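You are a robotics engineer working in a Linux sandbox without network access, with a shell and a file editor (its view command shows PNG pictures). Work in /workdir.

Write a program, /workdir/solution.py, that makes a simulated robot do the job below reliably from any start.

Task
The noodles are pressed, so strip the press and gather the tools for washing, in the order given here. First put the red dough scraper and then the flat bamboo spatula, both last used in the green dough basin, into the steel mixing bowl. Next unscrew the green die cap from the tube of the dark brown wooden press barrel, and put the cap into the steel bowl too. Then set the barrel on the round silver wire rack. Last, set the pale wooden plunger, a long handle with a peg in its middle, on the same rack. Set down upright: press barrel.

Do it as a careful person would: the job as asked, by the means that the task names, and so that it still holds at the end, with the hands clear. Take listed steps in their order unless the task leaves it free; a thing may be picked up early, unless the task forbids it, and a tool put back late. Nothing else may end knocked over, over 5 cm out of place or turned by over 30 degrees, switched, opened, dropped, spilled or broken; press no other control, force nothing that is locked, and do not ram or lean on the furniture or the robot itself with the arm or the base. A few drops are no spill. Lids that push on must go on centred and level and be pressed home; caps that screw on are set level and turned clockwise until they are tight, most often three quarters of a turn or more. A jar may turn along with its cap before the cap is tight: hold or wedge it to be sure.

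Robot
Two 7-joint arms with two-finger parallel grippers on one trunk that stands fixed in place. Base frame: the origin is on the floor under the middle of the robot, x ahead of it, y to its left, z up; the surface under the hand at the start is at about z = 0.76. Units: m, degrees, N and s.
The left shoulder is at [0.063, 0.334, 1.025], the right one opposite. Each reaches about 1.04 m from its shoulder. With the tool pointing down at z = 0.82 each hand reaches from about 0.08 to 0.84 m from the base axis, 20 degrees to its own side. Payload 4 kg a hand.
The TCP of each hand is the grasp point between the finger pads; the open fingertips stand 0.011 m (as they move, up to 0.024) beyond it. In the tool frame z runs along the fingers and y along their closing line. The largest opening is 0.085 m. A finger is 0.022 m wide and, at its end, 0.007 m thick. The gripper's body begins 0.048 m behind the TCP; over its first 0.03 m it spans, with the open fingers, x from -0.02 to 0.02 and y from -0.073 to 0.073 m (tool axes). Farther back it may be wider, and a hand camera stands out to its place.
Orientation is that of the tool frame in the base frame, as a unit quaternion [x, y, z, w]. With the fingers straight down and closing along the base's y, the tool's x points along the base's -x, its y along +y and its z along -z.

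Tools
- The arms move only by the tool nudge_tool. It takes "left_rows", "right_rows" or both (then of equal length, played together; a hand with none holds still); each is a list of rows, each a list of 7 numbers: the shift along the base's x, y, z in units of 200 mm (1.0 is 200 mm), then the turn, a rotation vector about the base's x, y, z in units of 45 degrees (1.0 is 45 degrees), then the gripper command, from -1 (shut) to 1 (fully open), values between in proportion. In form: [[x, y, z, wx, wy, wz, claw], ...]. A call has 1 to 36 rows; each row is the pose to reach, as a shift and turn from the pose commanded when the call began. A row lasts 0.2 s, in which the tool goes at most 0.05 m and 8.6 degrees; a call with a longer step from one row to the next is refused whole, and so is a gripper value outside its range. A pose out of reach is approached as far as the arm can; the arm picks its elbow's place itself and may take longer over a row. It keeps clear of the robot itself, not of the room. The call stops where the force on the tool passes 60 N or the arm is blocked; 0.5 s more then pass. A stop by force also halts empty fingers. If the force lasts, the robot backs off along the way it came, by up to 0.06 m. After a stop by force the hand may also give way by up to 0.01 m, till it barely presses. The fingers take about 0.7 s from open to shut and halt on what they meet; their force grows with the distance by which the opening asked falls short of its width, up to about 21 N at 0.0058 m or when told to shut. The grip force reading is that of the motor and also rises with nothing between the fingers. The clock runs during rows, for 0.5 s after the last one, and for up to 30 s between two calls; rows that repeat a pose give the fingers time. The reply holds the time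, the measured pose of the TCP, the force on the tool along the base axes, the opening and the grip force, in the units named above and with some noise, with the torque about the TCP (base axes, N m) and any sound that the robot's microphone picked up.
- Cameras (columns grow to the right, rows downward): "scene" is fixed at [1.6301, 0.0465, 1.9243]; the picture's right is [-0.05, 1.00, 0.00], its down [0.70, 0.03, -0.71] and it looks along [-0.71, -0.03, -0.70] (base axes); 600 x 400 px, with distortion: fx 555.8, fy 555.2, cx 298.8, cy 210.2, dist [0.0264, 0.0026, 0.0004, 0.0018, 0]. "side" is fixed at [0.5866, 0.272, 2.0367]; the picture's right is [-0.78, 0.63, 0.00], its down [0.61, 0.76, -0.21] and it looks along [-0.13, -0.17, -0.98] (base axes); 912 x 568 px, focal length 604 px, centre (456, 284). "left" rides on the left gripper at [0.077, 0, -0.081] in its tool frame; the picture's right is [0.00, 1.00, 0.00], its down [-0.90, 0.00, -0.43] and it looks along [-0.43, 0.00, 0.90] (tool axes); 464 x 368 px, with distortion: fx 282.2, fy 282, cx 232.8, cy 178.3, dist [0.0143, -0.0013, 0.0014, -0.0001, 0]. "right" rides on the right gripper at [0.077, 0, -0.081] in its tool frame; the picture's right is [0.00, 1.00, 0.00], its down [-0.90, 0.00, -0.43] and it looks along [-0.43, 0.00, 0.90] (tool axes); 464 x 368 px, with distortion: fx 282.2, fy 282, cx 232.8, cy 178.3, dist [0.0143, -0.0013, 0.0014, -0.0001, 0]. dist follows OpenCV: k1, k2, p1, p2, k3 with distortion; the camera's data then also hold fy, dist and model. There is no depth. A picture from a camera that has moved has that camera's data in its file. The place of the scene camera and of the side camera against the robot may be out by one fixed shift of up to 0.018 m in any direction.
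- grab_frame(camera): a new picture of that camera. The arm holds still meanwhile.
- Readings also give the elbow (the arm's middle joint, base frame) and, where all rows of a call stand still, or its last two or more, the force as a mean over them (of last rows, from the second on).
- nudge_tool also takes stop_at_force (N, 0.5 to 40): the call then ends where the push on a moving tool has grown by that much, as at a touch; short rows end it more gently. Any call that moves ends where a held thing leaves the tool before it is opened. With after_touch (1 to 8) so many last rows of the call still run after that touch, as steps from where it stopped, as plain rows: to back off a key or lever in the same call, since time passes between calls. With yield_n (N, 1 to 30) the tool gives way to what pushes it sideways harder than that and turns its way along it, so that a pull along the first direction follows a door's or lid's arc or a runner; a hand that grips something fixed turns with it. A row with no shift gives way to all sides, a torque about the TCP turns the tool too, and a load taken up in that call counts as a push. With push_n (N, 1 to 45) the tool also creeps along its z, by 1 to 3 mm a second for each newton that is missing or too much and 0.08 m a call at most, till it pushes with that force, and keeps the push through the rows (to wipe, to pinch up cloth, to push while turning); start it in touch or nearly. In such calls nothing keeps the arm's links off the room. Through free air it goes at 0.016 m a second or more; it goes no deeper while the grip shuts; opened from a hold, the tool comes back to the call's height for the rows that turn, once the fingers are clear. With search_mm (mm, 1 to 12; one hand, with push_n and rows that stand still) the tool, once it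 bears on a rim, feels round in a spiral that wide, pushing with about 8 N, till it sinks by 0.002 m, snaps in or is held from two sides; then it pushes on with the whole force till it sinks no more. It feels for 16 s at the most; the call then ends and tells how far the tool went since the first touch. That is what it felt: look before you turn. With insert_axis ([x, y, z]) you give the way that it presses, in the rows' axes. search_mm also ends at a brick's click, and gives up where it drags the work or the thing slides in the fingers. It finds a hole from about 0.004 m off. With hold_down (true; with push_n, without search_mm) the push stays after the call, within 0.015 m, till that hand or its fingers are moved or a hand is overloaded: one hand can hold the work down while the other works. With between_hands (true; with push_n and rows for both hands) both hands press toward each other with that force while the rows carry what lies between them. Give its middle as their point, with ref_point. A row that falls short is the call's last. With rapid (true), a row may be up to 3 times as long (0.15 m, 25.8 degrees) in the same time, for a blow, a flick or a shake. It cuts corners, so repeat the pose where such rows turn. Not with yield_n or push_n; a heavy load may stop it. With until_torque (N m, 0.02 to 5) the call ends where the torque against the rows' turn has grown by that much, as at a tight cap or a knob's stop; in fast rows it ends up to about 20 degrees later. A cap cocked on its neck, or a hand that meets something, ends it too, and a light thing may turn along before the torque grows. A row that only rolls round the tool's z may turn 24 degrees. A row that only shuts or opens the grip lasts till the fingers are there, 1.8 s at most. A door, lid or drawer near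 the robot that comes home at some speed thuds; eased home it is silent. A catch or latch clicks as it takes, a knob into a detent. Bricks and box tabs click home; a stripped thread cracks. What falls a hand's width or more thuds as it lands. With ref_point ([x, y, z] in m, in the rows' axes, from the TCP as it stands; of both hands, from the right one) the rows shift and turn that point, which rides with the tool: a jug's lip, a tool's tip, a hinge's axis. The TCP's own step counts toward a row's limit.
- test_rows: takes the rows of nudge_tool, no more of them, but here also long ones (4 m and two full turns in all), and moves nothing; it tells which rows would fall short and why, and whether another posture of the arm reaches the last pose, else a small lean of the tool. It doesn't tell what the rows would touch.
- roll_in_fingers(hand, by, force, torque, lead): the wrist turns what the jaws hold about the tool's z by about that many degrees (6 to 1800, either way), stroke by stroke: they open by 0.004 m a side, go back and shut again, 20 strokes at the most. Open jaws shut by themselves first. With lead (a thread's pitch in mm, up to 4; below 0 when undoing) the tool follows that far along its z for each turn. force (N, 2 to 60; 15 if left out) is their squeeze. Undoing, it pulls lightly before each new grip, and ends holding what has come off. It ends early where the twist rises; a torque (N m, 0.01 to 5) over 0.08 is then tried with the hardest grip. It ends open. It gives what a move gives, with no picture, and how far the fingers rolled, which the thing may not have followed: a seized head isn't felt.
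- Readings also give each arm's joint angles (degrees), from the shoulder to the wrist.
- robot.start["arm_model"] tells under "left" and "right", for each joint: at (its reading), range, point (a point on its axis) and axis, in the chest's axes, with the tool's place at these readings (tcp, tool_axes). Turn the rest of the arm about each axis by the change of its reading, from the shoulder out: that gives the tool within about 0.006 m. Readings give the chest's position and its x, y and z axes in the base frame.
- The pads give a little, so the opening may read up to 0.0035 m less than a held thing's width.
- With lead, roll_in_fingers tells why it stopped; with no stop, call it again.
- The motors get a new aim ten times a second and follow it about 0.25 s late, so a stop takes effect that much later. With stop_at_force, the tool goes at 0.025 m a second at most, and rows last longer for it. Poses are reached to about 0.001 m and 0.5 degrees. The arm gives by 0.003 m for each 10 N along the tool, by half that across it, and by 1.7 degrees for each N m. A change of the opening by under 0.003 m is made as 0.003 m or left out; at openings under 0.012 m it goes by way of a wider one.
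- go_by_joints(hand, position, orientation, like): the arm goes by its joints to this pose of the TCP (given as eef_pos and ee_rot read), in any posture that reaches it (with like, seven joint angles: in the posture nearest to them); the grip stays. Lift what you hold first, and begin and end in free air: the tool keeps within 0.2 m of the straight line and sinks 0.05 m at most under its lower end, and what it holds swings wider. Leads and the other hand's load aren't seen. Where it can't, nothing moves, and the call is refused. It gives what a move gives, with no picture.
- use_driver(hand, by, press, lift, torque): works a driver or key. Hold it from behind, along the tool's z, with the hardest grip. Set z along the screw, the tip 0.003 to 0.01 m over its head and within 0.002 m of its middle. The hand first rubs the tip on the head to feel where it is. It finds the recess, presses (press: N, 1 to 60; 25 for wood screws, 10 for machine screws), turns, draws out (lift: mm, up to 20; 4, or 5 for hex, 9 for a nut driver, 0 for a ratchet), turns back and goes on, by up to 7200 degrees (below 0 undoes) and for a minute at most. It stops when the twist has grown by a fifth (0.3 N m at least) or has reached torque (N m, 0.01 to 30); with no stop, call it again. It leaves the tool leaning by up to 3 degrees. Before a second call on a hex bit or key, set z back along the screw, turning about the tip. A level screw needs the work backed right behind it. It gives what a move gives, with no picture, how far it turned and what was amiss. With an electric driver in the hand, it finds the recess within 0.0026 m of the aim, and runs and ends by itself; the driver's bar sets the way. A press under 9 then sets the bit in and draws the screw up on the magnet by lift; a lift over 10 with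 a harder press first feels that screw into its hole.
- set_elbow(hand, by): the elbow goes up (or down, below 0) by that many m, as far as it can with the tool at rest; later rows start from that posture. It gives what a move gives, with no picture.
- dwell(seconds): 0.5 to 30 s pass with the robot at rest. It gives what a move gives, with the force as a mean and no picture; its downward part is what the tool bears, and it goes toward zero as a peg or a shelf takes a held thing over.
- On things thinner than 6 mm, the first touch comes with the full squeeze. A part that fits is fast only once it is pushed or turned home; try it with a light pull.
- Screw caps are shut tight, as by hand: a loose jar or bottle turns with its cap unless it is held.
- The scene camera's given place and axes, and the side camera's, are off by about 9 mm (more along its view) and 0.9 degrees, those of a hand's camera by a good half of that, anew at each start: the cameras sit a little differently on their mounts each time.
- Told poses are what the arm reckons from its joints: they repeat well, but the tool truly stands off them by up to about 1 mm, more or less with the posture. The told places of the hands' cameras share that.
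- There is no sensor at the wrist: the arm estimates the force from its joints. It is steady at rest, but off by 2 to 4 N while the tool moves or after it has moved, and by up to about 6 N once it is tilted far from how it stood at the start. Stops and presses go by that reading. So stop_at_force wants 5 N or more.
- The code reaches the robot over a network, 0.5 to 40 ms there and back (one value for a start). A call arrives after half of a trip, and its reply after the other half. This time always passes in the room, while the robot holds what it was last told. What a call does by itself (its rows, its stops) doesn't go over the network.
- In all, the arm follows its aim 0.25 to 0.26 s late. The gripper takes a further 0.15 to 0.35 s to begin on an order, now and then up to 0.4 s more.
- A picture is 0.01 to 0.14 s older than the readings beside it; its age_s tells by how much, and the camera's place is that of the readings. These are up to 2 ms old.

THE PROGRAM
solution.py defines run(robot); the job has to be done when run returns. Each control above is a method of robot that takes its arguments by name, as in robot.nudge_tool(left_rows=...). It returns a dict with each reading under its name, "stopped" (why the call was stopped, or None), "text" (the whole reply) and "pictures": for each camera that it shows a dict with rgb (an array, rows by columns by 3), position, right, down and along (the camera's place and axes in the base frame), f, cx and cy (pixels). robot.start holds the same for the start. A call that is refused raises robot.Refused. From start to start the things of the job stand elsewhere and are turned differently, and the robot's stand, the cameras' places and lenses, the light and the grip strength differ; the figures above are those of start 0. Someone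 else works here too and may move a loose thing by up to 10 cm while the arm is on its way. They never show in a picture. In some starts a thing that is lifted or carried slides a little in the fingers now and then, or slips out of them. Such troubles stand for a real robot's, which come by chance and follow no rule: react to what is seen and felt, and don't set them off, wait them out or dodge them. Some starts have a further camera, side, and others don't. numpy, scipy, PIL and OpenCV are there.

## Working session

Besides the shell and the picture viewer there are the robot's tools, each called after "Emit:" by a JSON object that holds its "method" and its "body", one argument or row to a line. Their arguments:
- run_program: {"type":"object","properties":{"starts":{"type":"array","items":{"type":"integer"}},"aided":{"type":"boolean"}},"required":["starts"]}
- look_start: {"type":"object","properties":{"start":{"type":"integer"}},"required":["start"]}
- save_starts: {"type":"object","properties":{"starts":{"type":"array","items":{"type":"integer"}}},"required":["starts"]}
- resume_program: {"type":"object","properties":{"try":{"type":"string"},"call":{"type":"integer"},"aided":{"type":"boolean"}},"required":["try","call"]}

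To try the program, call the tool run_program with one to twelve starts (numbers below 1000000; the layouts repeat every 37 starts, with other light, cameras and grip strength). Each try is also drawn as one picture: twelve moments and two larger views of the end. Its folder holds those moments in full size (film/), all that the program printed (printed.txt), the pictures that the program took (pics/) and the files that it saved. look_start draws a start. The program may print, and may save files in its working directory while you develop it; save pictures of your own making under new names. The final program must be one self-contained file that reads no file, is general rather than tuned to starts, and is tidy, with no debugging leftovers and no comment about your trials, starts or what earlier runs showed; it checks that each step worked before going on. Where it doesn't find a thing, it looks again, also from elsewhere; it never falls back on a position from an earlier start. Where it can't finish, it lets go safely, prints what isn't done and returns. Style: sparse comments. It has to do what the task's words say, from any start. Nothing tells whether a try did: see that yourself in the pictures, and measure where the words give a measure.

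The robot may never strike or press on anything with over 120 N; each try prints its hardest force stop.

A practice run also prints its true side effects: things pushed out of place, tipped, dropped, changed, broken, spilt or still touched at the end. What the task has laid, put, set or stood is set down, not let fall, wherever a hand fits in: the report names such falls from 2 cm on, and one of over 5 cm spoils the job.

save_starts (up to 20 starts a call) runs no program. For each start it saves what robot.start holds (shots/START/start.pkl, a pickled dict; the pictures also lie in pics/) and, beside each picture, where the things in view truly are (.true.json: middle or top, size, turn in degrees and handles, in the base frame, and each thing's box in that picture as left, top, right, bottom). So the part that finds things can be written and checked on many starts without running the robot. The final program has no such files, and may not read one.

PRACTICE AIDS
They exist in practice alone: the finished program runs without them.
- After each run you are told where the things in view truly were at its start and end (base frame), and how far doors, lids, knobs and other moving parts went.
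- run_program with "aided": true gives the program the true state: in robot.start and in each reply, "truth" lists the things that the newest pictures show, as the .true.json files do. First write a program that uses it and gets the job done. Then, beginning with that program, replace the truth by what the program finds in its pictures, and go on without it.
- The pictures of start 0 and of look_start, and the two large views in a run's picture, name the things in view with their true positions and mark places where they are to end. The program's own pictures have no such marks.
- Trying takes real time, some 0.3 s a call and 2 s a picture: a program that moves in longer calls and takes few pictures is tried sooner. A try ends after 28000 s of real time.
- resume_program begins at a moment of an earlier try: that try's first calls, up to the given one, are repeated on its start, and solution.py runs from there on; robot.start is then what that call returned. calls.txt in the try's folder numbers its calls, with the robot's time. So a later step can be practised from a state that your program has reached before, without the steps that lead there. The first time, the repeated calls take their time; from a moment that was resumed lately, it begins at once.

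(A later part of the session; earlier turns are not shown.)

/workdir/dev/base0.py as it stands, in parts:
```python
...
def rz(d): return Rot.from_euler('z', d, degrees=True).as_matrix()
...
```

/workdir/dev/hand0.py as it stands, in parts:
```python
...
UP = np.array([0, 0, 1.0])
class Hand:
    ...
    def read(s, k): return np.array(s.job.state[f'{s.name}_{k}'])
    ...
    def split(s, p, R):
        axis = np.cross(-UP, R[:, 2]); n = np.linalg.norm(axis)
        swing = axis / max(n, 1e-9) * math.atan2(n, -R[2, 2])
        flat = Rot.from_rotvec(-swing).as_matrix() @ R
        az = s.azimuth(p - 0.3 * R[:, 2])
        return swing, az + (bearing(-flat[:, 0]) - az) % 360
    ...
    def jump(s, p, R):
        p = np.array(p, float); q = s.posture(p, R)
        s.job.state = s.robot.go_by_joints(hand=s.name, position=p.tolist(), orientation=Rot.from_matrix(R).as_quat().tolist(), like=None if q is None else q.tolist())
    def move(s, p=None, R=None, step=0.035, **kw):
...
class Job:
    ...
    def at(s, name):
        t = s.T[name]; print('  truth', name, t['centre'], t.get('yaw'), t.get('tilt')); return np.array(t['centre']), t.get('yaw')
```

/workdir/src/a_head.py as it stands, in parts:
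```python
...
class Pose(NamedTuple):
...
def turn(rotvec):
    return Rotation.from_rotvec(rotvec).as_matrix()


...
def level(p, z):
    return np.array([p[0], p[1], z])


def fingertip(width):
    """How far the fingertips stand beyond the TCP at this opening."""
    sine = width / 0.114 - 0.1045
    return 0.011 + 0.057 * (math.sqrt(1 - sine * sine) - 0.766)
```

```bash
cd /workdir; cat > src/b_see.py <<'EOF'


# Seeing

# Middle and spread of (log brightness, log red/green, log green/blue), measured against the table.
COLOURS = {
    'red': ((-0.5, 1.25, -0.45), (0.7, 0.5, 0.35)),
    'green': ((-0.1, -0.42, 0.18), (0.7, 0.15, 0.16)),
    'bamboo': ((-0.2, 0.12, 0.38), (0.5, 0.13, 0.2)),
    'dark': ((-0.65, 0.27, 0.05), (0.5, 0.17, 0.15)),
    'pale': ((-0.05, 0.05, 0.19), (0.55, 0.07, 0.11)),
    'steel': ((-0.2, -0.05, -0.08), (0.8, 0.08, 0.08)),
}


class View:
    """A hand camera's picture without distortion, with the fingers masked out."""

    def __init__(self, picture, hand_pose, width, mount, table_colour):
        self.K = np.array([[picture['f'], 0, picture['cx']],
                           [0, picture.get('fy', picture['f']), picture['cy']], [0, 0, 1]])
        distortion = np.array(picture.get('dist', np.zeros(5)), float)
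        self.rgb = cv2.undistort(np.ascontiguousarray(picture['rgb']), self.K, distortion)
        axes = np.array([picture['right'], picture['down'], picture['along']]).T
        self.told = Pose(np.array(picture['position'], float), Rotation.from_matrix(axes).as_matrix())
        self.table_colour = table_colour
        self.correct(mount)
        self.clear = np.zeros(self.rgb.shape[:2], np.uint8)
        self.clear[4:-4, 4:-4] = 1
        end, inner = fingertip(width) + 0.002, width / 2 - 0.002
        section = [(0.013, inner, end), (0.013, inner + 0.012, end), (0.02, inner, -0.04), (0.02, 0.08, -0.04)]
        for side in (1, -1):
            finger = hand_pose.at([(s * x, side * y, z) for x, y, z in section for s in (1, -1)])
            cv2.fillConvexPoly(self.clear, cv2.convexHull(self.pixels(finger).astype(np.int32)), 0)
        self.maps = {}

    def correct(self, mount):
        self.eye, self.axes = self.told.at(mount[3:]), self.told.R @ turn(mount[:3])

    def pixels(self, points):
        seen = (points - self.eye) @ self.axes @ self.K.T
        return seen[..., :2] / np.maximum(seen[..., 2:], 1e-3)

    def on_level(self, pixels, z):
        rays = np.c_[pixels, np.ones(len(pixels))] @ (self.axes @ np.linalg.inv(self.K)).T
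        return self.eye + rays * ((z - self.eye[2]) / np.minimum(rays[:, 2:], -1e-3))

    def map(self, kind, blur=0):
        """Per-pixel evidence for a colour or for edges, smoothed by blur pixels."""
        if (kind, blur) not in self.maps:
            if blur:
                result = cv2.GaussianBlur(self.map(kind), (0, 0), blur)
            elif kind == 'tones':
                r, g, b = cv2.split(np.log((self.map('rgb', 0.8) + 4) / (self.table_colour + 4)))
                result = cv2.merge([(r + g + b) / 3, r - g, g - b]).astype(np.float32)
            elif kind == 'rgb':
                result = self.rgb.astype(np.float32)
            elif kind == 'edges':
                result = self.edges() * self.clear[..., None]
            else:
                middle, spread = np.float32(COLOURS[kind])
                distance = np.linalg.norm((self.map('tones') - middle) / spread, axis=2)
                result = np.clip(2 * (1.4 - distance), -0.6, 1) * self.clear
            self.maps[kind, blur] = result
        return self.maps[kind, blur]

    def edges(self):
        """Local edge strength as a vector at twice the gradient's angle."""
        tones = self.map('tones') * np.float32([1, 2, 2])
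        gx, gy = (cv2.Sobel(tones, cv2.CV_32F, *d, scale=1 / 8) for d in ((1, 0), (0, 1)))
        field = np.dstack([(gx * gx - gy * gy).sum(2), (2 * gx * gy).sum(2)])
        energy = np.linalg.norm(field, axis=2) + 1e-9
        around = cv2.GaussianBlur(energy, (0, 0), 4) + 0.03 ** 2
        return field * (0.6 / np.sqrt(energy * around))[..., None]


def prism(outline, bottom, top):
    return np.array([(x, s * y, z) for x, y in outline for s in (1, -1) for z in (bottom, top)])


def drum(radius, bottom, top, corners=9):
    return prism([(radius * math.cos(a), radius * math.sin(a)) for a in np.linspace(0, math.pi, corners)],
                 bottom, top)


class Shape:
    """A thing as convex parts (corners, colour), sampled on its faces and along its edges."""

    def __init__(self, *parts, edge_share=0.5):
        rng = np.random.default_rng(0)
        hulls = [ConvexHull(corners) for corners, _ in parts]
        self.corners = np.vstack([corners for corners, _ in parts])
        self.size = float(np.ptp(self.corners, axis=0).max())
        self.edge_share = edge_share
        step = self.size / 30

        def outside(points, own):
            depth = [(points @ h.equations[:, :3].T + h.equations[:, 3]).max(1) for h in hulls if h is not own]
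            return np.all(np.array(depth).reshape(-1, len(points)) > 1e-4, axis=0)

        self.faces, edges = [], []
        area = sum(h.area for h in hulls)
        for hull, (_, colour) in zip(hulls, parts):
            triangles, normals = hull.points[hull.simplices], hull.equations[:, :3]
            sides = triangles[:, 1:] - triangles[:, :1]
            share = np.cumsum(np.linalg.norm(np.cross(sides[:, 0], sides[:, 1]), axis=1))
            count = round(500 * hull.area / area)
            which = rng.permutation(np.searchsorted(share, (np.arange(count) + 0.5) / count * share[-1]))
            points = np.einsum('nk,nkj->nj', rng.dirichlet([1, 1, 1], count), triangles[which])
            keep = outside(points, hull)
            if colour:
                self.faces.append((colour, np.float32(points[keep]), np.float32(normals[which][keep])))
            for i, neighbours in enumerate(hull.neighbors):
                for k, j in enumerate(neighbours):
                    if j > i and normals[i] @ normals[j] < 0.9999:
                        a, b = np.delete(triangles[i], k, axis=0)
                        n = math.ceil(np.linalg.norm(b - a) / step)
                        points = a + np.outer((np.arange(n) + 0.5) / n, b - a)
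                        edges += [(p, (b - a) / n, normals[i], normals[j]) for p in points[outside(points, hull)]]
        self.edges = np.float32(rng.permutation(edges)).transpose(1, 0, 2)

    def score(self, view, p, R, blur, stride=1):
        """For each pose: summed support and summed weight of the faces, then of the outline."""
        camera = view.axes @ view.K.T
        M = np.float32(R.transpose(0, 2, 1) @ camera)
        offset = np.float32((p - view.eye) @ camera)[:, None]
        eye = np.float32(np.einsum('ni,nij->nj', view.eye - p, R))
        reach = np.linalg.norm(eye, axis=1)[:, None]
        blur = 2 ** (round(2 * math.log2(max(0.7, blur * view.K[0, 0] / np.median(reach)))) / 2)

        def project(points):
            seen = points @ M + offset
            depth = np.maximum(seen[..., 2], 0.02)
            return seen[..., 0] / depth, seen[..., 1] / depth, depth

        def facing(points, normals):
            return (eye @ normals.T - (points * normals).sum(1)) / reach

        sums = np.zeros((4, len(p)))
        for colour, points, normals in self.faces:
            u, v, _ = project(points[::stride])
            weight = np.maximum(facing(points[::stride], normals[::stride]), 0)
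            sums[0] += (weight * cv2.remap(view.map(colour, blur), u, v, cv2.INTER_LINEAR)).sum(1)
            sums[1] += weight.sum(1)
        points, along, first, second = self.edges[:, ::stride]
        u, v, depth = project(points)
        du, dv, _ = project(points + along)
        du, dv = du - u, dv - v
        length = np.hypot(du, dv) + 1e-6
        weight = length * depth * (facing(points, first) * facing(points, second) < 0)
        field = cv2.remap(view.map('edges', blur), u, v, cv2.INTER_LINEAR)
        across = (field[..., 0] * (dv * dv - du * du) - field[..., 1] * 2 * du * dv) / length ** 2
        sums[2] = (weight * across).sum(1) * max(1, blur / 1.5)
        sums[3] = weight.sum(1)
        return sums


def wing(colour):
    bar, belly = [(0.13, 0.0125), (0.05, 0.016)], [(0.054, 0.016), (0.018, 0.031), (0.001, 0.035)]
    return [(prism(half + [(-x, y) for x, y in half], 0, 0.018), colour) for half in (bar, belly)]


TUBE = [(drum(0.019, 0.018, 0.066), 'steel'), (drum(0.019, 0.066, 0.085), 'red')]
CAPPED = Shape(*wing('dark'), *TUBE, (drum(0.022, 0.085, 0.097), 'green'))
BARREL = Shape(*wing('dark'), *TUBE, (drum(0.018, 0.085, 0.094), None))
PLUNGER = Shape(*wing('pale'), (drum(0.014, 0.018, 0.114), 'pale'))
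CAP = Shape((drum(0.022, -0.006, 0.006), 'green'))
SPATULA = Shape((prism([(-0.091, 0.009), (0.06, 0.0108), (0.085, 0.009), (0.091, 0.003)], -0.0025, 0.0025), 'bamboo'))
SCRAPER = Shape((prism([(-0.036, 0.023), (-0.032, 0.027), (-0.012, 0.029)], -0.016, -0.013), 'red'),
                (prism([(-0.012, 0.03), (-0.009, 0.03)], -0.016, -0.005), 'red'),
                (np.vstack([prism([(-0.009, 0.0095)], -0.014, -0.008), prism([(0.035, 0.011)], 0.008, 0.014)]), 'red'))
BOWL = Shape((drum(BOWL_RADIUS, -0.002, 0, 25), 'steel'))
RACK = Shape((drum(RACK_RADIUS, -0.004, 0, 25), 'steel'))
EOF
cat > dev/lab.py <<'EOF'
import pickle,glob,json,time,sys
for f in ('a_head','b_see'): exec(open(f'/workdir/src/{f}.py').read())
np.set_printoptions(precision=3,suppress=True,linewidth=200)
def hand_of(pic):
    A=np.array([pic['right'],pic['down'],pic['along']]).T
    T=np.array([[0,1,0],[-.9026,0,-.4305],[-.4305,0,.9026]]).T
    R=Rotation.from_matrix(A@T.T).as_matrix()
    return Pose(np.array(pic['position'])-R@[.077,0,-.081],R)
def view_of(e): return View(e['pic'],hand_of(e['pic']),e['width'],e['mount'],np.float32(e['white']))
NAMES={'scraper':'dough scraper','spatula':'bamboo spatula','capped':'noodle press barrel','barrel':'noodle press barrel','plunger':'noodle press plunger','cap':'die cap','bowl':'steel mixing bowl','rack':'steaming rack'}
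def true_pose(T,k):
    t=T[NAMES[k]]; p=np.array(t['centre'],float); R=rz(t['yaw'])
    if k in('capped','barrel'): p[2]-=.047
    if k=='plunger': p[2]-=.057
    if k=='bowl': p[2]=.885
    if k=='rack': p[2]=.81
    return Pose(p,R)
def has(e,k):
    T=e['truth']
    if NAMES[k] not in e['seen']: return False
    if k in('capped','barrel'):
        on=np.linalg.norm(np.array(T['die cap']['centre'])-T['noodle press barrel']['centre'])<.05
        return on==(k=='capped')
    return True
def load(): return pickle.load(open('/workdir/dev/D.pkl','rb'))
def draw(v,shape,P,im=None,col=(255,255,0),sc=1):
    im=cv2.resize(v.rgb,None,fx=sc,fy=sc,interpolation=cv2.INTER_CUBIC) if im is None else im
    pts,al,n1,n2=shape.edges; e=(v.eye-P.p)@P.R
    s=(((e-pts)*n1).sum(1)*((e-pts)*n2).sum(1))<0
    for u in v.pixels(P.at(pts[s])):
        if abs(u).max()<2000: cv2.circle(im,(int((u[0]+.5)*sc),int((u[1]+.5)*sc)),1,col,-1)
    return im
def mont(ims,n,out='/workdir/dev/m1.png'):
    H=max(i.shape[0] for i in ims);W=max(i.shape[1] for i in ims); R=(len(ims)+n-1)//n
    o=np.zeros((R*H,n*W,3),np.uint8)
    for k,i in enumerate(ims): o[k//n*H:k//n*H+i.shape[0],k%n*W:k%n*W+i.shape[1]]=i
    cv2.imwrite(out,o[:,:,::-1])
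def grey(m): return cv2.cvtColor(np.clip(m*127+128,0,255).astype(np.uint8),cv2.COLOR_GRAY2RGB)
EOF
cat > dev/t7.py <<'EOF'
exec(open('/workdir/dev/lab.py').read())
D=load()
for k in NAMES:
    S=globals()[k.upper()]; print(k,[(c,len(p)) for c,p,n in S.faces],S.edges.shape)
    acc={}
    for e in D:
        if not has(e,k) or e['truth'][NAMES[k]]['tilt']>10: continue
        v=view_of(e); P=true_pose(e['truth'],k); eye=(v.eye-P.p)@P.R
        for c,p,n in S.faces:
            f=((eye-p)*n).sum(1)/np.linalg.norm(eye)>.3
            uv=v.pixels(P.at(p[f])).round().astype(int); ok=(uv>0).all(1)&(uv<[463,367]).all(1); uv=uv[ok]
            uv=uv[v.clear[uv[:,1],uv[:,0]]>0]
            acc.setdefault((c,e['run'][4:],e['cam']),[]).append(v.map('tones')[uv[:,1],uv[:,0]])
    for key in sorted(acc):
        x=np.concatenate(acc[key])
        if len(x)>100 and not (k in('capped','barrel') and key[0] in('green',)) and k!='barrel': print('  ',key,len(x),*[np.percentile(x[:,i],[15,50,85]).round(2) for i in range(3)])
EOF
python dev/t7.py
```

```text
scraper [('red', 191), ('red', 98), ('red', 174)] (4, 312, 3)
   ('red', 'start14', 'left') 904 [-0.71 -0.33  0.27] [-0.05  0.93  1.34] [-0.66 -0.41  0.  ]
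   ('red', 'start3', 'left') 905 [-0.76 -0.4   0.14] [-0.07  0.82  1.27] [-0.61 -0.37  0.  ]
   ('red', 'start32', 'left') 943 [-0.57 -0.14  0.43] [-0.03  0.87  1.34] [-0.62 -0.35  0.03]
   ('red', 'start4', 'left') 925 [-0.62 -0.16  0.31] [-0.03  0.82  1.3 ] [-0.63 -0.36 -0.02]
   ('red', 'start5', 'left') 986 [-0.63 -0.26  0.29] [-0.09  0.76  1.25] [-0.63 -0.36 -0.01]
   ('red', 'start8', 'left') 988 [-0.62 -0.22  0.3 ] [-0.06  0.79  1.29] [-0.65 -0.35 -0.01]
spatula [('bamboo', 500)] (4, 144, 3)
   ('bamboo', 'start14', 'left') 1582 [-0.34 -0.09  0.35] [-0.09  0.    0.12] [0.02 0.14 0.36]
   ('bamboo', 'start14', 'right') 398 [-0.39 -0.23  0.27] [-0.05  0.06  0.15] [0.06 0.17 0.37]
   ('bamboo', 'start3', 'left') 1265 [-0.46 -0.26  0.17] [-0.1   0.02  0.1 ] [0.03 0.2  0.38]
   ('bamboo', 'start32', 'left') 1359 [-0.18  0.09  0.53] [-0.1   0.01  0.12] [0.05 0.21 0.4 ]
   ('bamboo', 'start4', 'left') 1448 [-0.22  0.02  0.42] [-0.08  0.04  0.12] [-0.01  0.16  0.37]
   ('bamboo', 'start5', 'left') 1351 [-0.38 -0.14  0.29] [-0.12 -0.03  0.09] [0.01 0.16 0.36]
   ('bamboo', 'start8', 'left') 1438 [-0.27 -0.06  0.36] [-0.1   0.02  0.11] [0.01 0.18 0.36]
   ('bamboo', 'start8', 'right') 227 [-0.38 -0.17  0.27] [-0.07  0.04  0.13] [0.04 0.13 0.33]
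capped [('dark', 126), ('dark', 70), ('steel', 48), ('red', 19), ('green', 28)] (4, 408, 3)
   ('dark', 'start14', 'left') 411 [-0.96 -0.37  0.14] [-0.03  0.11  0.29] [-0.09 -0.01  0.12]
   ('dark', 'start14', 'right') 413 [-0.84 -0.44  0.1 ] [0.02 0.19 0.34] [-0.02  0.06  0.11]
   ('dark', 'start3', 'left') 281 [-0.96 -0.57 -0.08] [-0.01  0.17  0.31] [-0.01  0.04  0.1 ]
   ('dark', 'start3', 'right') 524 [-0.99 -0.5  -0.16] [0.04 0.16 0.29] [-0.01  0.04  0.13]
   ('dark', 'start32', 'left') 295 [-0.64 -0.4   0.14] [-0.    0.15  0.3 ] [0.01 0.06 0.12]
   ('dark', 'start32', 'right') 486 [-0.97 -0.49 -0.06] [0.03 0.17 0.32] [-0.04  0.02  0.1 ]
   ('dark', 'start4', 'left') 263 [-0.85 -0.52 -0.1 ] [-0.    0.14  0.31] [-0.04  0.04  0.1 ]
   ('dark', 'start4', 'right') 524 [-0.97 -0.56 -0.05] [0.02 0.21 0.33] [0.   0.09 0.15]
   ('dark', 'start5', 'left') 269 [-0.81 -0.55 -0.2 ] [-0.02  0.11  0.3 ] [-0.04  0.03  0.09]
   ('dark', 'start5', 'right') 482 [-1.   -0.52 -0.05] [0.01 0.18 0.31] [-0.04  0.03  0.09]
   ('dark', 'start8', 'left') 242 [-0.86 -0.53 -0.14] [0.01 0.17 0.3 ] [-0.02  0.02  0.08]
   ('dark', 'start8', 'right') 417 [-0.95 -0.64 -0.19] [0.05 0.24 0.35] [0.03 0.08 0.13]
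barrel [('dark', 128), ('dark', 89), ('steel', 49), ('red', 19)] (4, 408, 3)
plunger [('pale', 138), ('pale', 84), ('pale', 85)] (4, 408, 3)
   ('pale', 'start14', 'right') 518 [-0.25  0.07  0.22] [0.04 0.07 0.1 ] [0.1  0.16 0.22]
   ('pale', 'start3', 'left') 224 [-0.64 -0.28  0.1 ] [-0.    0.03  0.1 ] [0.03 0.1  0.16]
   ('pale', 'start3', 'right') 590 [-0.43 -0.05  0.15] [0.01 0.05 0.09] [0.06 0.12 0.19]
   ('pale', 'start32', 'left') 114 [-0.09  0.17  0.38] [0.   0.03 0.11] [0.09 0.14 0.21]
   ('pale', 'start32', 'right') 110 [-0.36  0.02  0.25] [0.03 0.07 0.12] [0.04 0.11 0.17]
   ('pale', 'start4', 'right') 578 [-0.36  0.    0.24] [-0.01  0.05  0.1 ] [0.05 0.14 0.22]
   ('pale', 'start5', 'left') 184 [-0.31  0.01  0.15] [-0.02  0.01  0.04] [0.05 0.1  0.15]
   ('pale', 'start5', 'right') 653 [-0.36  0.04  0.22] [0.   0.04 0.07] [0.04 0.11 0.18]
   ('pale', 'start8', 'right') 609 [-0.38  0.04  0.23] [0.01 0.04 0.07] [0.06 0.12 0.18]
cap [('green', 500)] (4, 336, 3)
   ('green', 'start14', 'left') 851 [-0.03  0.18  0.29] [-0.47 -0.36 -0.26] [0.05 0.13 0.24]
   ('green', 'start14', 'right') 1591 [-0.49 -0.03  0.19] [-0.49 -0.37 -0.28] [0.14 0.22 0.34]
   ('green', 'start3', 'left') 616 [-0.24  0.03  0.11] [-0.5  -0.41 -0.3 ] [0.1  0.19 0.3 ]
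   ('green', 'start3', 'right') 2134 [-0.43 -0.06  0.07] [-0.48 -0.37 -0.28] [0.11 0.21 0.34]
   ('green', 'start32', 'left') 811 [-0.22  0.21  0.31] [-0.53 -0.43 -0.3 ] [0.15 0.23 0.35]
   ('green', 'start32', 'right') 1434 [-0.18  0.03  0.15] [-0.49 -0.37 -0.28] [0.1  0.19 0.32]
   ('green', 'start4', 'left') 334 [-0.17  0.13  0.24] [-0.48 -0.37 -0.21] [0.1  0.17 0.26]
   ('green', 'start4', 'right') 2349 [-0.36 -0.    0.1 ] [-0.46 -0.35 -0.22] [0.1  0.2  0.31]
   ('green', 'start5', 'left') 434 [-0.38  0.02  0.13] [-0.52 -0.4  -0.32] [0.1  0.18 0.27]
   ('green', 'start5', 'right') 1761 [-0.37  0.02  0.12] [-0.49 -0.38 -0.3 ] [0.11 0.18 0.29]
   ('green', 'start8', 'left') 456 [-0.12  0.07  0.16] [-0.54 -0.43 -0.32] [0.11 0.19 0.3 ]
   ('green', 'start8', 'right') 1928 [-0.43 -0.12  0.03] [-0.53 -0.41 -0.28] [0.14 0.24 0.36]
bowl [('steel', 500)] (4, 240, 3)
   ('steel', 'start14', 'left') 1609 [-0.62 -0.44 -0.09] [-0.08 -0.06 -0.03] [-0.12 -0.1  -0.07]
   ('steel', 'start14', 'right') 472 [-0.64 -0.39 -0.15] [-0.13 -0.04  0.02] [-0.05 -0.    0.11]
   ('steel', 'start3', 'left') 1326 [-0.65 -0.46 -0.09] [-0.08 -0.07 -0.04] [-0.1  -0.09 -0.05]
   ('steel', 'start3', 'right') 449 [-0.6  -0.4  -0.07] [-0.12 -0.04  0.03] [-0.07 -0.01  0.1 ]
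   ('steel', 'start32', 'left') 1769 [-0.42 -0.22  0.17] [-0.09 -0.07 -0.04] [-0.09 -0.07 -0.03]
   ('steel', 'start32', 'right') 141 [-0.65 -0.37  0.01] [-0.05 -0.04 -0.02] [-0.1  -0.09 -0.05]
   ('steel', 'start4', 'left') 1721 [-0.55 -0.37  0.02] [-0.09 -0.06 -0.03] [-0.12 -0.09 -0.05]
   ('steel', 'start4', 'right') 546 [-0.67 -0.38 -0.02] [-0.09 -0.04  0.03] [-0.07 -0.01  0.07]
   ('steel', 'start5', 'left') 1501 [-0.6  -0.41 -0.01] [-0.11 -0.09 -0.05] [-0.13 -0.11 -0.07]
   ('steel', 'start5', 'right') 556 [-0.6  -0.37 -0.04] [-0.13 -0.06  0.  ] [-0.09 -0.05  0.08]
   ('steel', 'start8', 'left') 1787 [-0.58 -0.43 -0.05] [-0.1  -0.08 -0.06] [-0.13 -0.11 -0.08]
   ('steel', 'start8', 'right') 570 [-0.65 -0.41 -0.1 ] [-0.11 -0.06 -0.  ] [-0.08 -0.04  0.05]
rack [('steel', 500)] (4, 240, 3)
   ('steel', 'start14', 'left') 217 [-0.33 -0.16 -0.01] [-0.07 -0.04 -0.02] [-0.09 -0.06 -0.03]
   ('steel', 'start14', 'right') 1464 [-0.49 -0.18  0.21] [-0.07 -0.03  0.02] [-0.06 -0.02  0.03]
   ('steel', 'start3', 'right') 1292 [-0.59 -0.23  0.05] [-0.07 -0.03  0.03] [-0.07 -0.03  0.04]
   ('steel', 'start32', 'left') 111 [-0.46 -0.31 -0.04] [-0.09 -0.05 -0.02] [-0.05 -0.01  0.02]
   ('steel', 'start32', 'right') 650 [-0.51 -0.21  0.17] [-0.07 -0.03  0.01] [-0.1  -0.06 -0.02]
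   ('steel', 'start4', 'right') 1318 [-0.53 -0.22  0.07] [-0.07 -0.02  0.05] [-0.06 -0.01  0.06]
   ('steel', 'start5', 'right') 1220 [-0.62 -0.23  0.05] [-0.08 -0.04  0.02] [-0.08 -0.04  0.02]
   ('steel', 'start8', 'left') 148 [-0.52 -0.39 -0.2 ] [-0.07 -0.05 -0.04] [-0.07 -0.04 -0.03]
   ('steel', 'start8', 'right') 1310 [-0.59 -0.19  0.2 ] [-0.08 -0.05  0.01] [-0.07 -0.04  0.02]
```

```bash
cd /workdir; cat > dev/t8.py <<'EOF'
exec(open('/workdir/dev/lab.py').read())
D=load(); ims=[]
def row(e,k,c):
    v=view_of(e); E=v.map('edges')
    hsv=np.dstack([(np.arctan2(E[...,1],E[...,0])%(2*np.pi))*90/np.pi,np.full(E.shape[:2],255),np.clip(np.linalg.norm(E,axis=2)*200,0,255)]).astype(np.uint8)
    return [draw(v,globals()[k.upper()],true_pose(e['truth'],k)),grey(v.map(c)),cv2.cvtColor(hsv,cv2.COLOR_HSV2RGB)]
def pick(run,tag,i=0): return [e for e in D if e['run'].endswith(run) and e['tag']==tag][i]
for a in [(('t3','far'),'plunger','pale'),(('t14','far'),'plunger','pale'),(('t5','far'),'plunger','pale'),(('t8','noodle press plunger'),'plunger','pale'),(('t3','survey',0),'rack','steel'),(('t4','survey',0),'rack','steel'),(('t4','cal',0),'bowl','steel'),(('t4','cal',4),'capped','dark'),(('t32','survey',1),'spatula','bamboo'),(('t5','bamboo spatula'),'spatula','bamboo')]:
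    ims+=row(pick(*a[0]),a[1],a[2])
mont([cv2.resize(i,None,fx=.72,fy=.72,interpolation=cv2.INTER_AREA) for i in ims],6)
EOF
python dev/t8.py
```

```text
(no output)
```

View /workdir/dev/m1.png

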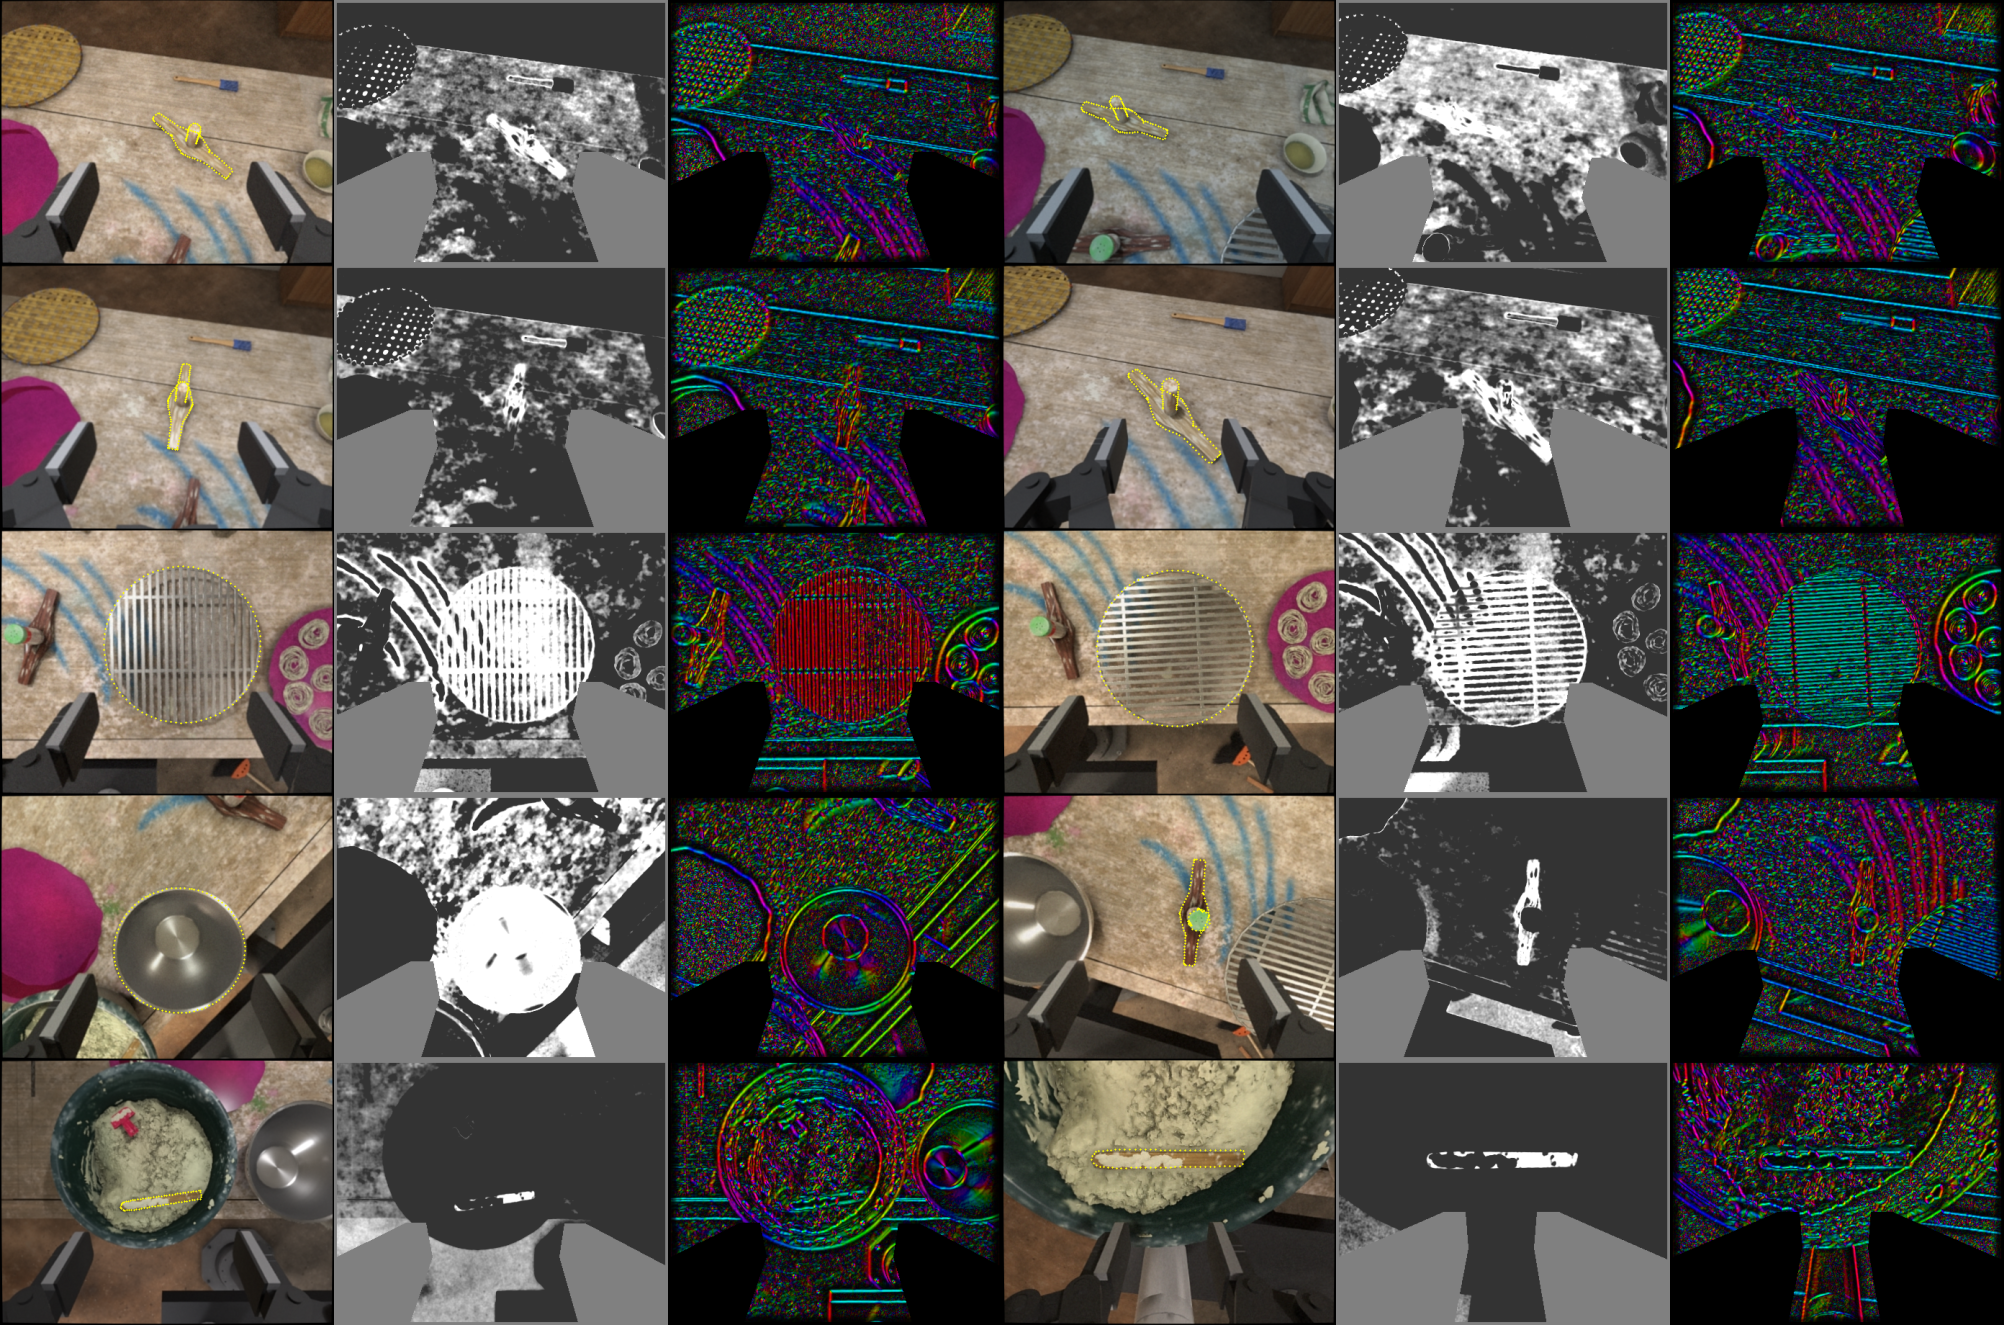

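```bash
cd /workdir; python - <<'EOF'
import re
s=open('src/b_see.py').read()
s=s.replace("""            elif kind == 'edges':
""","""            elif kind == 'pale':
                yellow = self.map('tones')[..., 2]
                span = 2 * int(self.K[0, 0] * 0.08 / (self.eye[2] - TABLE + 0.1)) + 1
                around = cv2.medianBlur(np.uint8(np.clip(yellow * 200 + 128, 0, 255)), span) / 200 - 0.64
                result = np.float32(np.clip(np.minimum((yellow - around - 0.04) / 0.04, self.map('wood')), -0.6, 1))
                result *= self.clear
            elif kind == 'edges':
""")
s=s.replace("""    'pale': ((-0.05, 0.05, 0.19), (0.55, 0.07, 0.11)),""","""    'wood': ((-0.1, 0.04, 0.14), (0.7, 0.12, 0.15)),""")
s=s.replace("""'steel': ((-0.2, -0.05, -0.08), (0.8, 0.08, 0.08)),""","""'steel': ((-0.3, -0.08, -0.08), (0.7, 0.08, 0.09)),""")
s=s.replace("""        self.edges = np.float32(rng.permutation(edges)).transpose(1, 0, 2)
""","""        self.edges = np.float32(rng.permutation(edges)).transpose(1, 0, 2)
        self.top_area = sum(np.maximum(normals[:, 2], 0).sum() for _, _, normals in self.faces)
        self.girth = ConvexHull(self.corners[:, :2]).area
""")
a=s.index("    def score(self"); b=s.index("def wing(colour)")
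s=s[:a]+'''    def score(self, view, p, R, blur, stride=1):
        """How well each pose explains the picture: up to about 1, and 0 for a pose out of view."""
        camera = view.axes @ view.K.T
        M = np.float32(R.transpose(0, 2, 1) @ camera)
        offset = np.float32((p - view.eye) @ camera)[:, None]
        eye = np.float32(np.einsum('ni,nij->nj', view.eye - p, R))
        reach = np.linalg.norm(eye, axis=1)[:, None]
        blur = 2 ** (round(2 * math.log2(max(0.7, blur * view.K[0, 0] / np.median(reach)))) / 2)

        def project(points):
            seen = points @ M + offset
            depth = np.maximum(seen[..., 2], 0.02)
            return seen[..., 0] / depth, seen[..., 1] / depth, depth

        def facing(points, normals):
            return (eye @ normals.T - (points * normals).sum(1)) / reach

        faces = 0
        for colour, points, normals in self.faces:
            u, v, _ = project(points[::stride])
            weight = np.maximum(facing(points[::stride], normals[::stride]), 0)
            faces += (weight * cv2.remap(view.map(colour, blur), u, v, cv2.INTER_LINEAR)).sum(1)
        points, along, first, second = self.edges[:, ::stride]
        u, v, depth = project(points)
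        du, dv, _ = project(points + along)
        du, dv = du - u, dv - v
        weight = depth / (np.hypot(du, dv) + 1e-6) * (facing(points, first) * facing(points, second) < 0)
        field = cv2.remap(view.map('edges', blur), u, v, cv2.INTER_LINEAR)
        outline = (weight * (field[..., 0] * (dv * dv - du * du) - field[..., 1] * 2 * du * dv)).sum(1)
        outline *= max(1, blur / 1.5) ** 0.5 / view.K[0, 0]
        return stride * ((1 - self.edge_share) * faces / self.top_area + self.edge_share * outline / self.girth)

    def fit(self, views, p, R, free, step):
        """The best pose near the given seeds and its score; free weighs the three shifts and three turns."""
        rng = np.random.default_rng(0)

        def rate(p, R, blur, stride):
            return np.concatenate([sum(self.score(v, p[i:i + 2000], R[i:i + 2000], blur, stride) for v in views)
                                   for i in range(0, len(p), 2000)]) / len(views)

        scores = rate(p, R, step / 2, 4)
        lever = np.r_[1, 1, 1, np.array([4, 4, 2.5]) / self.size]
        for kept in (80, 60, 40, 30, 20, 12, 8, 6, 4, 3, 2, 2, 1, 1, 1, 1):
            best = np.argsort(-scores)[:kept]
            count = min(200, 900 // len(best))
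            noise = rng.normal(size=(len(best), count, 6)) * free * lever * step * 0.6
            noise *= rng.random(noise.shape) < 0.7
            noise[:, 0] = 0
            p = (p[best, None] + noise[..., :3]).reshape(-1, 3)
            R = (R[best, None] @ turn(noise[..., 3:].reshape(-1, 3)).reshape(-1, count, 3, 3)).reshape(-1, 3, 3)
            scores = rate(p, R, step / 2, 2 if kept > 10 else 1).reshape(-1, count)
            best = scores.argmax(1) + count * np.arange(len(best))
            p, R, scores, step = p[best], R[best], scores.ravel()[best], max(0.78 * step, 0.0005)
        return Pose(p[0], R[0]), float(scores[0])

    def search(self, views, centre, reach, low, high=None):
        """Look within reach of centre: upright at the height low, or any way up between low and high."""
        rng = np.random.default_rng(0)
        step = min(0.012, self.size / 8)
        count = int(np.clip(12 * (2 * reach / step) ** 2, 10000, 60000))
        p = level(centre, low) + rng.uniform([-reach, -reach, 0], [reach, reach, (high or low) - low], (count, 3))
        R = turn(np.outer(rng.uniform(0, 2 * math.pi, count), UP))
        if high:
            R[::2] = Rotation.random(len(R[::2]), rng).as_matrix()
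        return self.fit(views, p, R, ANY_WAY if high else STANDING, step)


STANDING, ANY_WAY = np.array([1, 1, 0, 0, 0, 1]), np.ones(6)


'''+s[b:]
open('src/b_see.py','w').write(s)
EOF
cat > dev/t9.py <<'EOF'
exec(open('/workdir/dev/lab.py').read())
D=load(); k=sys.argv[1]; S=globals()[k.upper()]; ims=[]
for e in D:
    if not has(e,k) or e['truth'][NAMES[k]]['tilt']>2: continue
    v=view_of(e); P=true_pose(e['truth'],k)
    if k in('capped','barrel','plunger') and P.p[2]>.765: continue
    uv=v.pixels(P.at(S.edges[0])).round().astype(int); ok=(uv>0).all(1)&(uv<[463,367]).all(1); vis=v.clear[uv[ok,1],uv[ok,0]].sum()/len(uv)
    if vis<.4: continue
    c=v.on_level(np.array([[232,150]]),TABLE)[0]; t=time.time()
    F,q=S.search([v],c,min(.45,.9*(v.eye[2]-TABLE)),P.p[2]); t=time.time()-t
    err=np.linalg.norm(F.p-P.p)*1000
    qt=S.fit([v],P.p[None],P.R[None],STANDING,.002)[1]
    print(e['run'][9:],e['cam'][0],e['tag'][-12:].ljust(12),'vis %.2f d %.2f q %.2f (true %.2f) err %.1f yaw %.1f t %.1f'%(vis,np.linalg.norm(v.eye-P.p),q,qt,err,(F.yaw-P.yaw+90)%180-90 if k not in('bowl','rack') else 0,t),'<<<' if err>8 else '')
    if err>8: ims.append(draw(v,S,F))
if ims: mont(ims[:16],4)
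EOF
python dev/t9.py plunger
```

```text
14 r far          vis 1.00 d 0.61 q 0.64 (true 0.64) err 0.5 yaw -0.2 t 0.6 
14 r ress plunger vis 0.96 d 0.42 q 0.60 (true 0.60) err 1.4 yaw -0.0 t 0.4 
14 r plunger near vis 0.90 d 0.27 q 0.41 (true 0.41) err 1.2 yaw 1.1 t 0.3 
14 r ress plunger vis 0.93 d 0.32 q 0.61 (true 0.61) err 0.5 yaw 0.1 t 0.4 
14 r plunger near vis 0.92 d 0.23 q 0.49 (true 0.49) err 0.4 yaw 0.0 t 0.3 
3 r cal          vis 0.53 d 0.60 q 0.38 (true 0.39) err 5.7 yaw 0.3 t 0.4 
3 r far          vis 1.00 d 0.58 q 0.51 (true 0.50) err 2.1 yaw 0.8 t 0.5 
3 l hold         vis 1.00 d 0.62 q 0.65 (true 0.77) err 8.5 yaw 5.5 t 0.3 <<<
3 l hold         vis 0.61 d 0.57 q 0.05 (true 0.21) err 553.5 yaw -34.9 t 0.3 <<<
3 r ress plunger vis 0.96 d 0.43 q 0.46 (true 0.43) err 2.6 yaw 0.4 t 0.4 
3 r plunger near vis 0.91 d 0.29 q 0.32 (true 0.33) err 1.6 yaw 0.3 t 0.3 
3 r ress plunger vis 0.94 d 0.33 q 0.62 (true 0.55) err 0.2 yaw 0.1 t 0.3 
3 r plunger near vis 0.93 d 0.24 q 0.46 (true 0.39) err 0.2 yaw 0.1 t 0.2 
32 r far          vis 1.00 d 0.63 q 0.52 (true 0.51) err 2.6 yaw -0.1 t 0.5 
32 l hold         vis 0.90 d 0.69 q 0.27 (true 0.50) err 73.9 yaw -16.3 t 0.3 <<<
32 l hold         vis 0.59 d 0.64 q 0.08 (true 0.25) err 534.3 yaw 87.0 t 0.2 <<<
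4 r far          vis 1.00 d 0.64 q 0.54 (true 0.54) err 1.7 yaw -0.1 t 0.4 
4 r ress plunger vis 1.00 d 0.43 q 0.46 (true 0.46) err 1.8 yaw -0.1 t 0.3 
4 r plunger near vis 0.95 d 0.27 q 0.35 (true 0.35) err 1.3 yaw 0.2 t 0.2 
4 r ress plunger vis 0.94 d 0.33 q 0.53 (true 0.49) err 0.2 yaw 0.3 t 0.3 
4 r plunger near vis 0.93 d 0.24 q 0.40 (true 0.40) err 1.5 yaw 0.1 t 0.2 
5 l cal          vis 0.54 d 0.66 q 0.41 (true 0.41) err 2.5 yaw -0.3 t 0.4 
5 r cal          vis 0.68 d 0.62 q 0.52 (true 0.52) err 2.2 yaw 1.4 t 0.4 
5 r far          vis 1.00 d 0.60 q 0.45 (true 0.41) err 1.9 yaw 0.4 t 0.4 
5 l hold         vis 1.00 d 0.60 q 0.52 (true 0.52) err 1.9 yaw 0.3 t 0.2 
5 l hold         vis 0.61 d 0.55 q 0.04 (true 0.25) err 542.0 yaw 20.8 t 0.2 <<<
5 r ress plunger vis 1.00 d 0.44 q 0.46 (true 0.43) err 1.0 yaw 0.2 t 0.3 
5 r plunger near vis 1.00 d 0.29 q 0.52 (true 0.52) err 1.7 yaw 0.2 t 0.3 
5 r ress plunger vis 0.95 d 0.34 q 0.53 (true 0.53) err 1.4 yaw 0.2 t 0.3 
5 r plunger near vis 0.93 d 0.25 q 0.44 (true 0.44) err 0.8 yaw 0.1 t 0.2 
8 l cal          vis 0.55 d 0.67 q 0.34 (true 0.31) err 3.8 yaw -3.1 t 0.4 
8 r cal          vis 0.65 d 0.62 q 0.37 (true 0.32) err 4.1 yaw 1.7 t 0.4 
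8 r far          vis 1.00 d 0.59 q 0.55 (true 0.52) err 3.5 yaw 0.8 t 0.4 
8 r ress plunger vis 0.99 d 0.44 q 0.51 (true 0.51) err 1.9 yaw 1.0 t 0.3 
8 r plunger near vis 0.92 d 0.29 q 0.38 (true 0.38) err 2.0 yaw 0.9 t 0.3 
8 r ress plunger vis 0.94 d 0.33 q 0.65 (true 0.63) err 1.2 yaw 1.0 t 0.3 
8 r plunger near vis 0.93 d 0.25 q 0.54 (true 0.50) err 0.8 yaw 0.9 t 0.3 
```

```bash
cd /workdir; for k in capped barrel bowl rack; do echo == $k; python dev/t9.py $k > /tmp/o_$k.txt; cp dev/m1.png dev/m_$k.png; wc -l < /tmp/o_$k.txt; awk '{for(i=1;i<=NF;i++){if($i=="err")e=$(i+1); if($i=="q")q=$(i+1)}; if(e>3||q<0.25)print}' /tmp/o_$k.txt; done
```

```text
== capped
75
14 l hold         vis 0.86 d 0.25 q 0.13 (true 0.19) err 184.6 yaw -6.2 t 0.3 <<<
3 l hold         vis 0.97 d 0.33 q 0.21 (true 0.21) err 1.7 yaw -0.0 t 0.3 
3 l hold         vis 0.80 d 0.23 q 0.13 (true 0.21) err 127.1 yaw 21.3 t 0.3 <<<
32 r cal          vis 1.00 d 0.50 q 0.29 (true 0.49) err 329.9 yaw -73.7 t 0.5 <<<
32 r cal          vis 1.00 d 0.35 q 0.25 (true 0.44) err 301.8 yaw -84.2 t 0.4 <<<
32 l hold         vis 1.00 d 0.36 q 0.20 (true 0.20) err 0.6 yaw 0.4 t 0.3 
4 l hold         vis 1.00 d 0.35 q 0.22 (true 0.22) err 0.3 yaw 0.6 t 0.3 
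4 l hold         vis 0.83 d 0.25 q 0.12 (true 0.18) err 197.0 yaw -2.0 t 0.3 <<<
5 r survey       vis 1.00 d 0.63 q 0.65 (true 0.63) err 3.6 yaw -0.1 t 0.5 
5 r survey       vis 0.94 d 0.61 q 0.43 (true 0.37) err 3.5 yaw 0.2 t 0.5 
5 l hold         vis 0.80 d 0.24 q 0.13 (true 0.23) err 127.8 yaw 20.9 t 0.3 <<<
8 r survey       vis 0.44 d 0.61 q 0.36 (true 0.36) err 5.5 yaw -0.3 t 0.5 
8 l hold         vis 0.86 d 0.26 q 0.14 (true 0.21) err 202.8 yaw -6.5 t 0.3 <<<
== barrel
21
5 r  barrel near vis 0.89 d 0.26 q 0.46 (true 0.00) err 13.1 yaw 2.0 t 0.3 <<<
5 r rack         vis 0.83 d 0.27 q 0.16 (true 0.22) err 142.0 yaw -6.3 t 0.3 <<<
== bowl
58
14 l cal          vis 0.89 d 0.43 q 0.69 (true 0.67) err 5.0 yaw 0.0 t 0.4 
14 l cal          vis 0.54 d 0.35 q 0.52 (true 0.48) err 7.4 yaw 0.0 t 0.4 
14 l bowl         vis 0.53 d 0.21 q 0.37 (true 0.35) err 3.8 yaw 0.0 t 0.3 
14 l bowl         vis 0.51 d 0.21 q 0.39 (true 0.36) err 4.3 yaw 0.0 t 0.3 
14 r bowl         vis 0.52 d 0.20 q 0.15 (true 0.12) err 0.7 yaw 0.0 t 0.3 
14 r placed       vis 0.55 d 0.21 q 0.18 (true 0.16) err 1.9 yaw 0.0 t 0.3 
3 l cal          vis 0.79 d 0.42 q 0.60 (true 0.60) err 5.2 yaw 0.0 t 0.4 
3 r bowl         vis 0.52 d 0.21 q 0.20 (true 0.17) err 0.8 yaw 0.0 t 0.3 
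3 r placed       vis 0.55 d 0.22 q 0.24 (true 0.22) err 1.1 yaw 0.0 t 0.3 
32 l cal          vis 0.87 d 0.41 q 0.64 (true 0.64) err 5.4 yaw 0.0 t 0.4 
32 l cal          vis 0.57 d 0.31 q 0.39 (true 0.35) err 4.7 yaw 0.0 t 0.3 
32 l cal          vis 0.42 d 0.26 q 0.38 (true 0.35) err 5.8 yaw 0.0 t 0.3 
32 l cal          vis 0.91 d 0.37 q 0.64 (true 0.64) err 4.7 yaw 0.0 t 0.4 
32 l survey       vis 0.62 d 0.52 q 0.45 (true 0.47) err 4.1 yaw 0.0 t 0.4 
32 r cal          vis 0.42 d 0.47 q 0.33 (true 0.30) err 5.4 yaw 0.0 t 0.5 
32 l bowl         vis 0.54 d 0.22 q 0.38 (true 0.36) err 3.5 yaw 0.0 t 0.3 
4 l cal          vis 1.00 d 0.40 q 0.75 (true 0.74) err 4.5 yaw 0.0 t 0.5 
4 l cal          vis 0.76 d 0.29 q 0.53 (true 0.51) err 4.8 yaw 0.0 t 0.3 
4 l cal          vis 0.57 d 0.26 q 0.50 (true 0.48) err 5.0 yaw 0.0 t 0.3 
4 l cal          vis 0.73 d 0.33 q 0.63 (true 0.61) err 5.2 yaw 0.0 t 0.4 
4 l bowl         vis 0.54 d 0.21 q 0.41 (true 0.38) err 5.1 yaw 0.0 t 0.3 
4 l placed       vis 0.60 d 0.23 q 0.40 (true 0.35) err 5.0 yaw 0.0 t 0.3 
4 l bowl         vis 0.53 d 0.21 q 0.41 (true 0.40) err 5.8 yaw 0.0 t 0.3 
4 l placed       vis 0.60 d 0.23 q 0.51 (true 0.47) err 5.2 yaw 0.0 t 0.3 
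4 r bowl         vis 0.54 d 0.21 q 0.12 (true 0.09) err 3.4 yaw 0.0 t 0.3 
5 l cal          vis 0.85 d 0.40 q 0.67 (true 0.61) err 6.7 yaw 0.0 t 0.4 
5 l cal          vis 0.84 d 0.28 q 0.54 (true 0.54) err 5.4 yaw 0.0 t 0.3 
5 r cal          vis 0.42 d 0.48 q 0.33 (true 0.27) err 8.8 yaw 0.0 t 0.4 <<<
5 l bowl         vis 0.51 d 0.20 q 0.34 (true 0.33) err 4.7 yaw 0.0 t 0.3 
5 l placed       vis 0.58 d 0.22 q 0.36 (true 0.29) err 5.4 yaw 0.0 t 0.3 
5 l bowl         vis 0.50 d 0.20 q 0.33 (true 0.33) err 8.3 yaw 0.0 t 0.3 <<<
5 l placed       vis 0.57 d 0.22 q 0.45 (true 0.40) err 5.1 yaw 0.0 t 0.3 
5 r placed       vis 0.53 d 0.23 q 0.28 (true 0.21) err 3.8 yaw 0.0 t 0.3 
== rack
25
14 l hold         vis 0.56 d 0.68 q 0.11 (true 0.23) err 139.9 yaw 0.0 t 0.2 <<<
14 r placed       vis 0.62 d 0.34 q 0.24 (true 0.21) err 0.9 yaw 0.0 t 0.3 
3 r placed       vis 0.62 d 0.35 q 0.21 (true 0.21) err 1.8 yaw 0.0 t 0.4 
4 r placed       vis 0.57 d 0.34 q 0.23 (true 0.22) err 0.7 yaw 0.0 t 0.3 
4 r placed       vis 0.61 d 0.35 q 0.18 (true 0.15) err 0.6 yaw 0.0 t 0.4 
```

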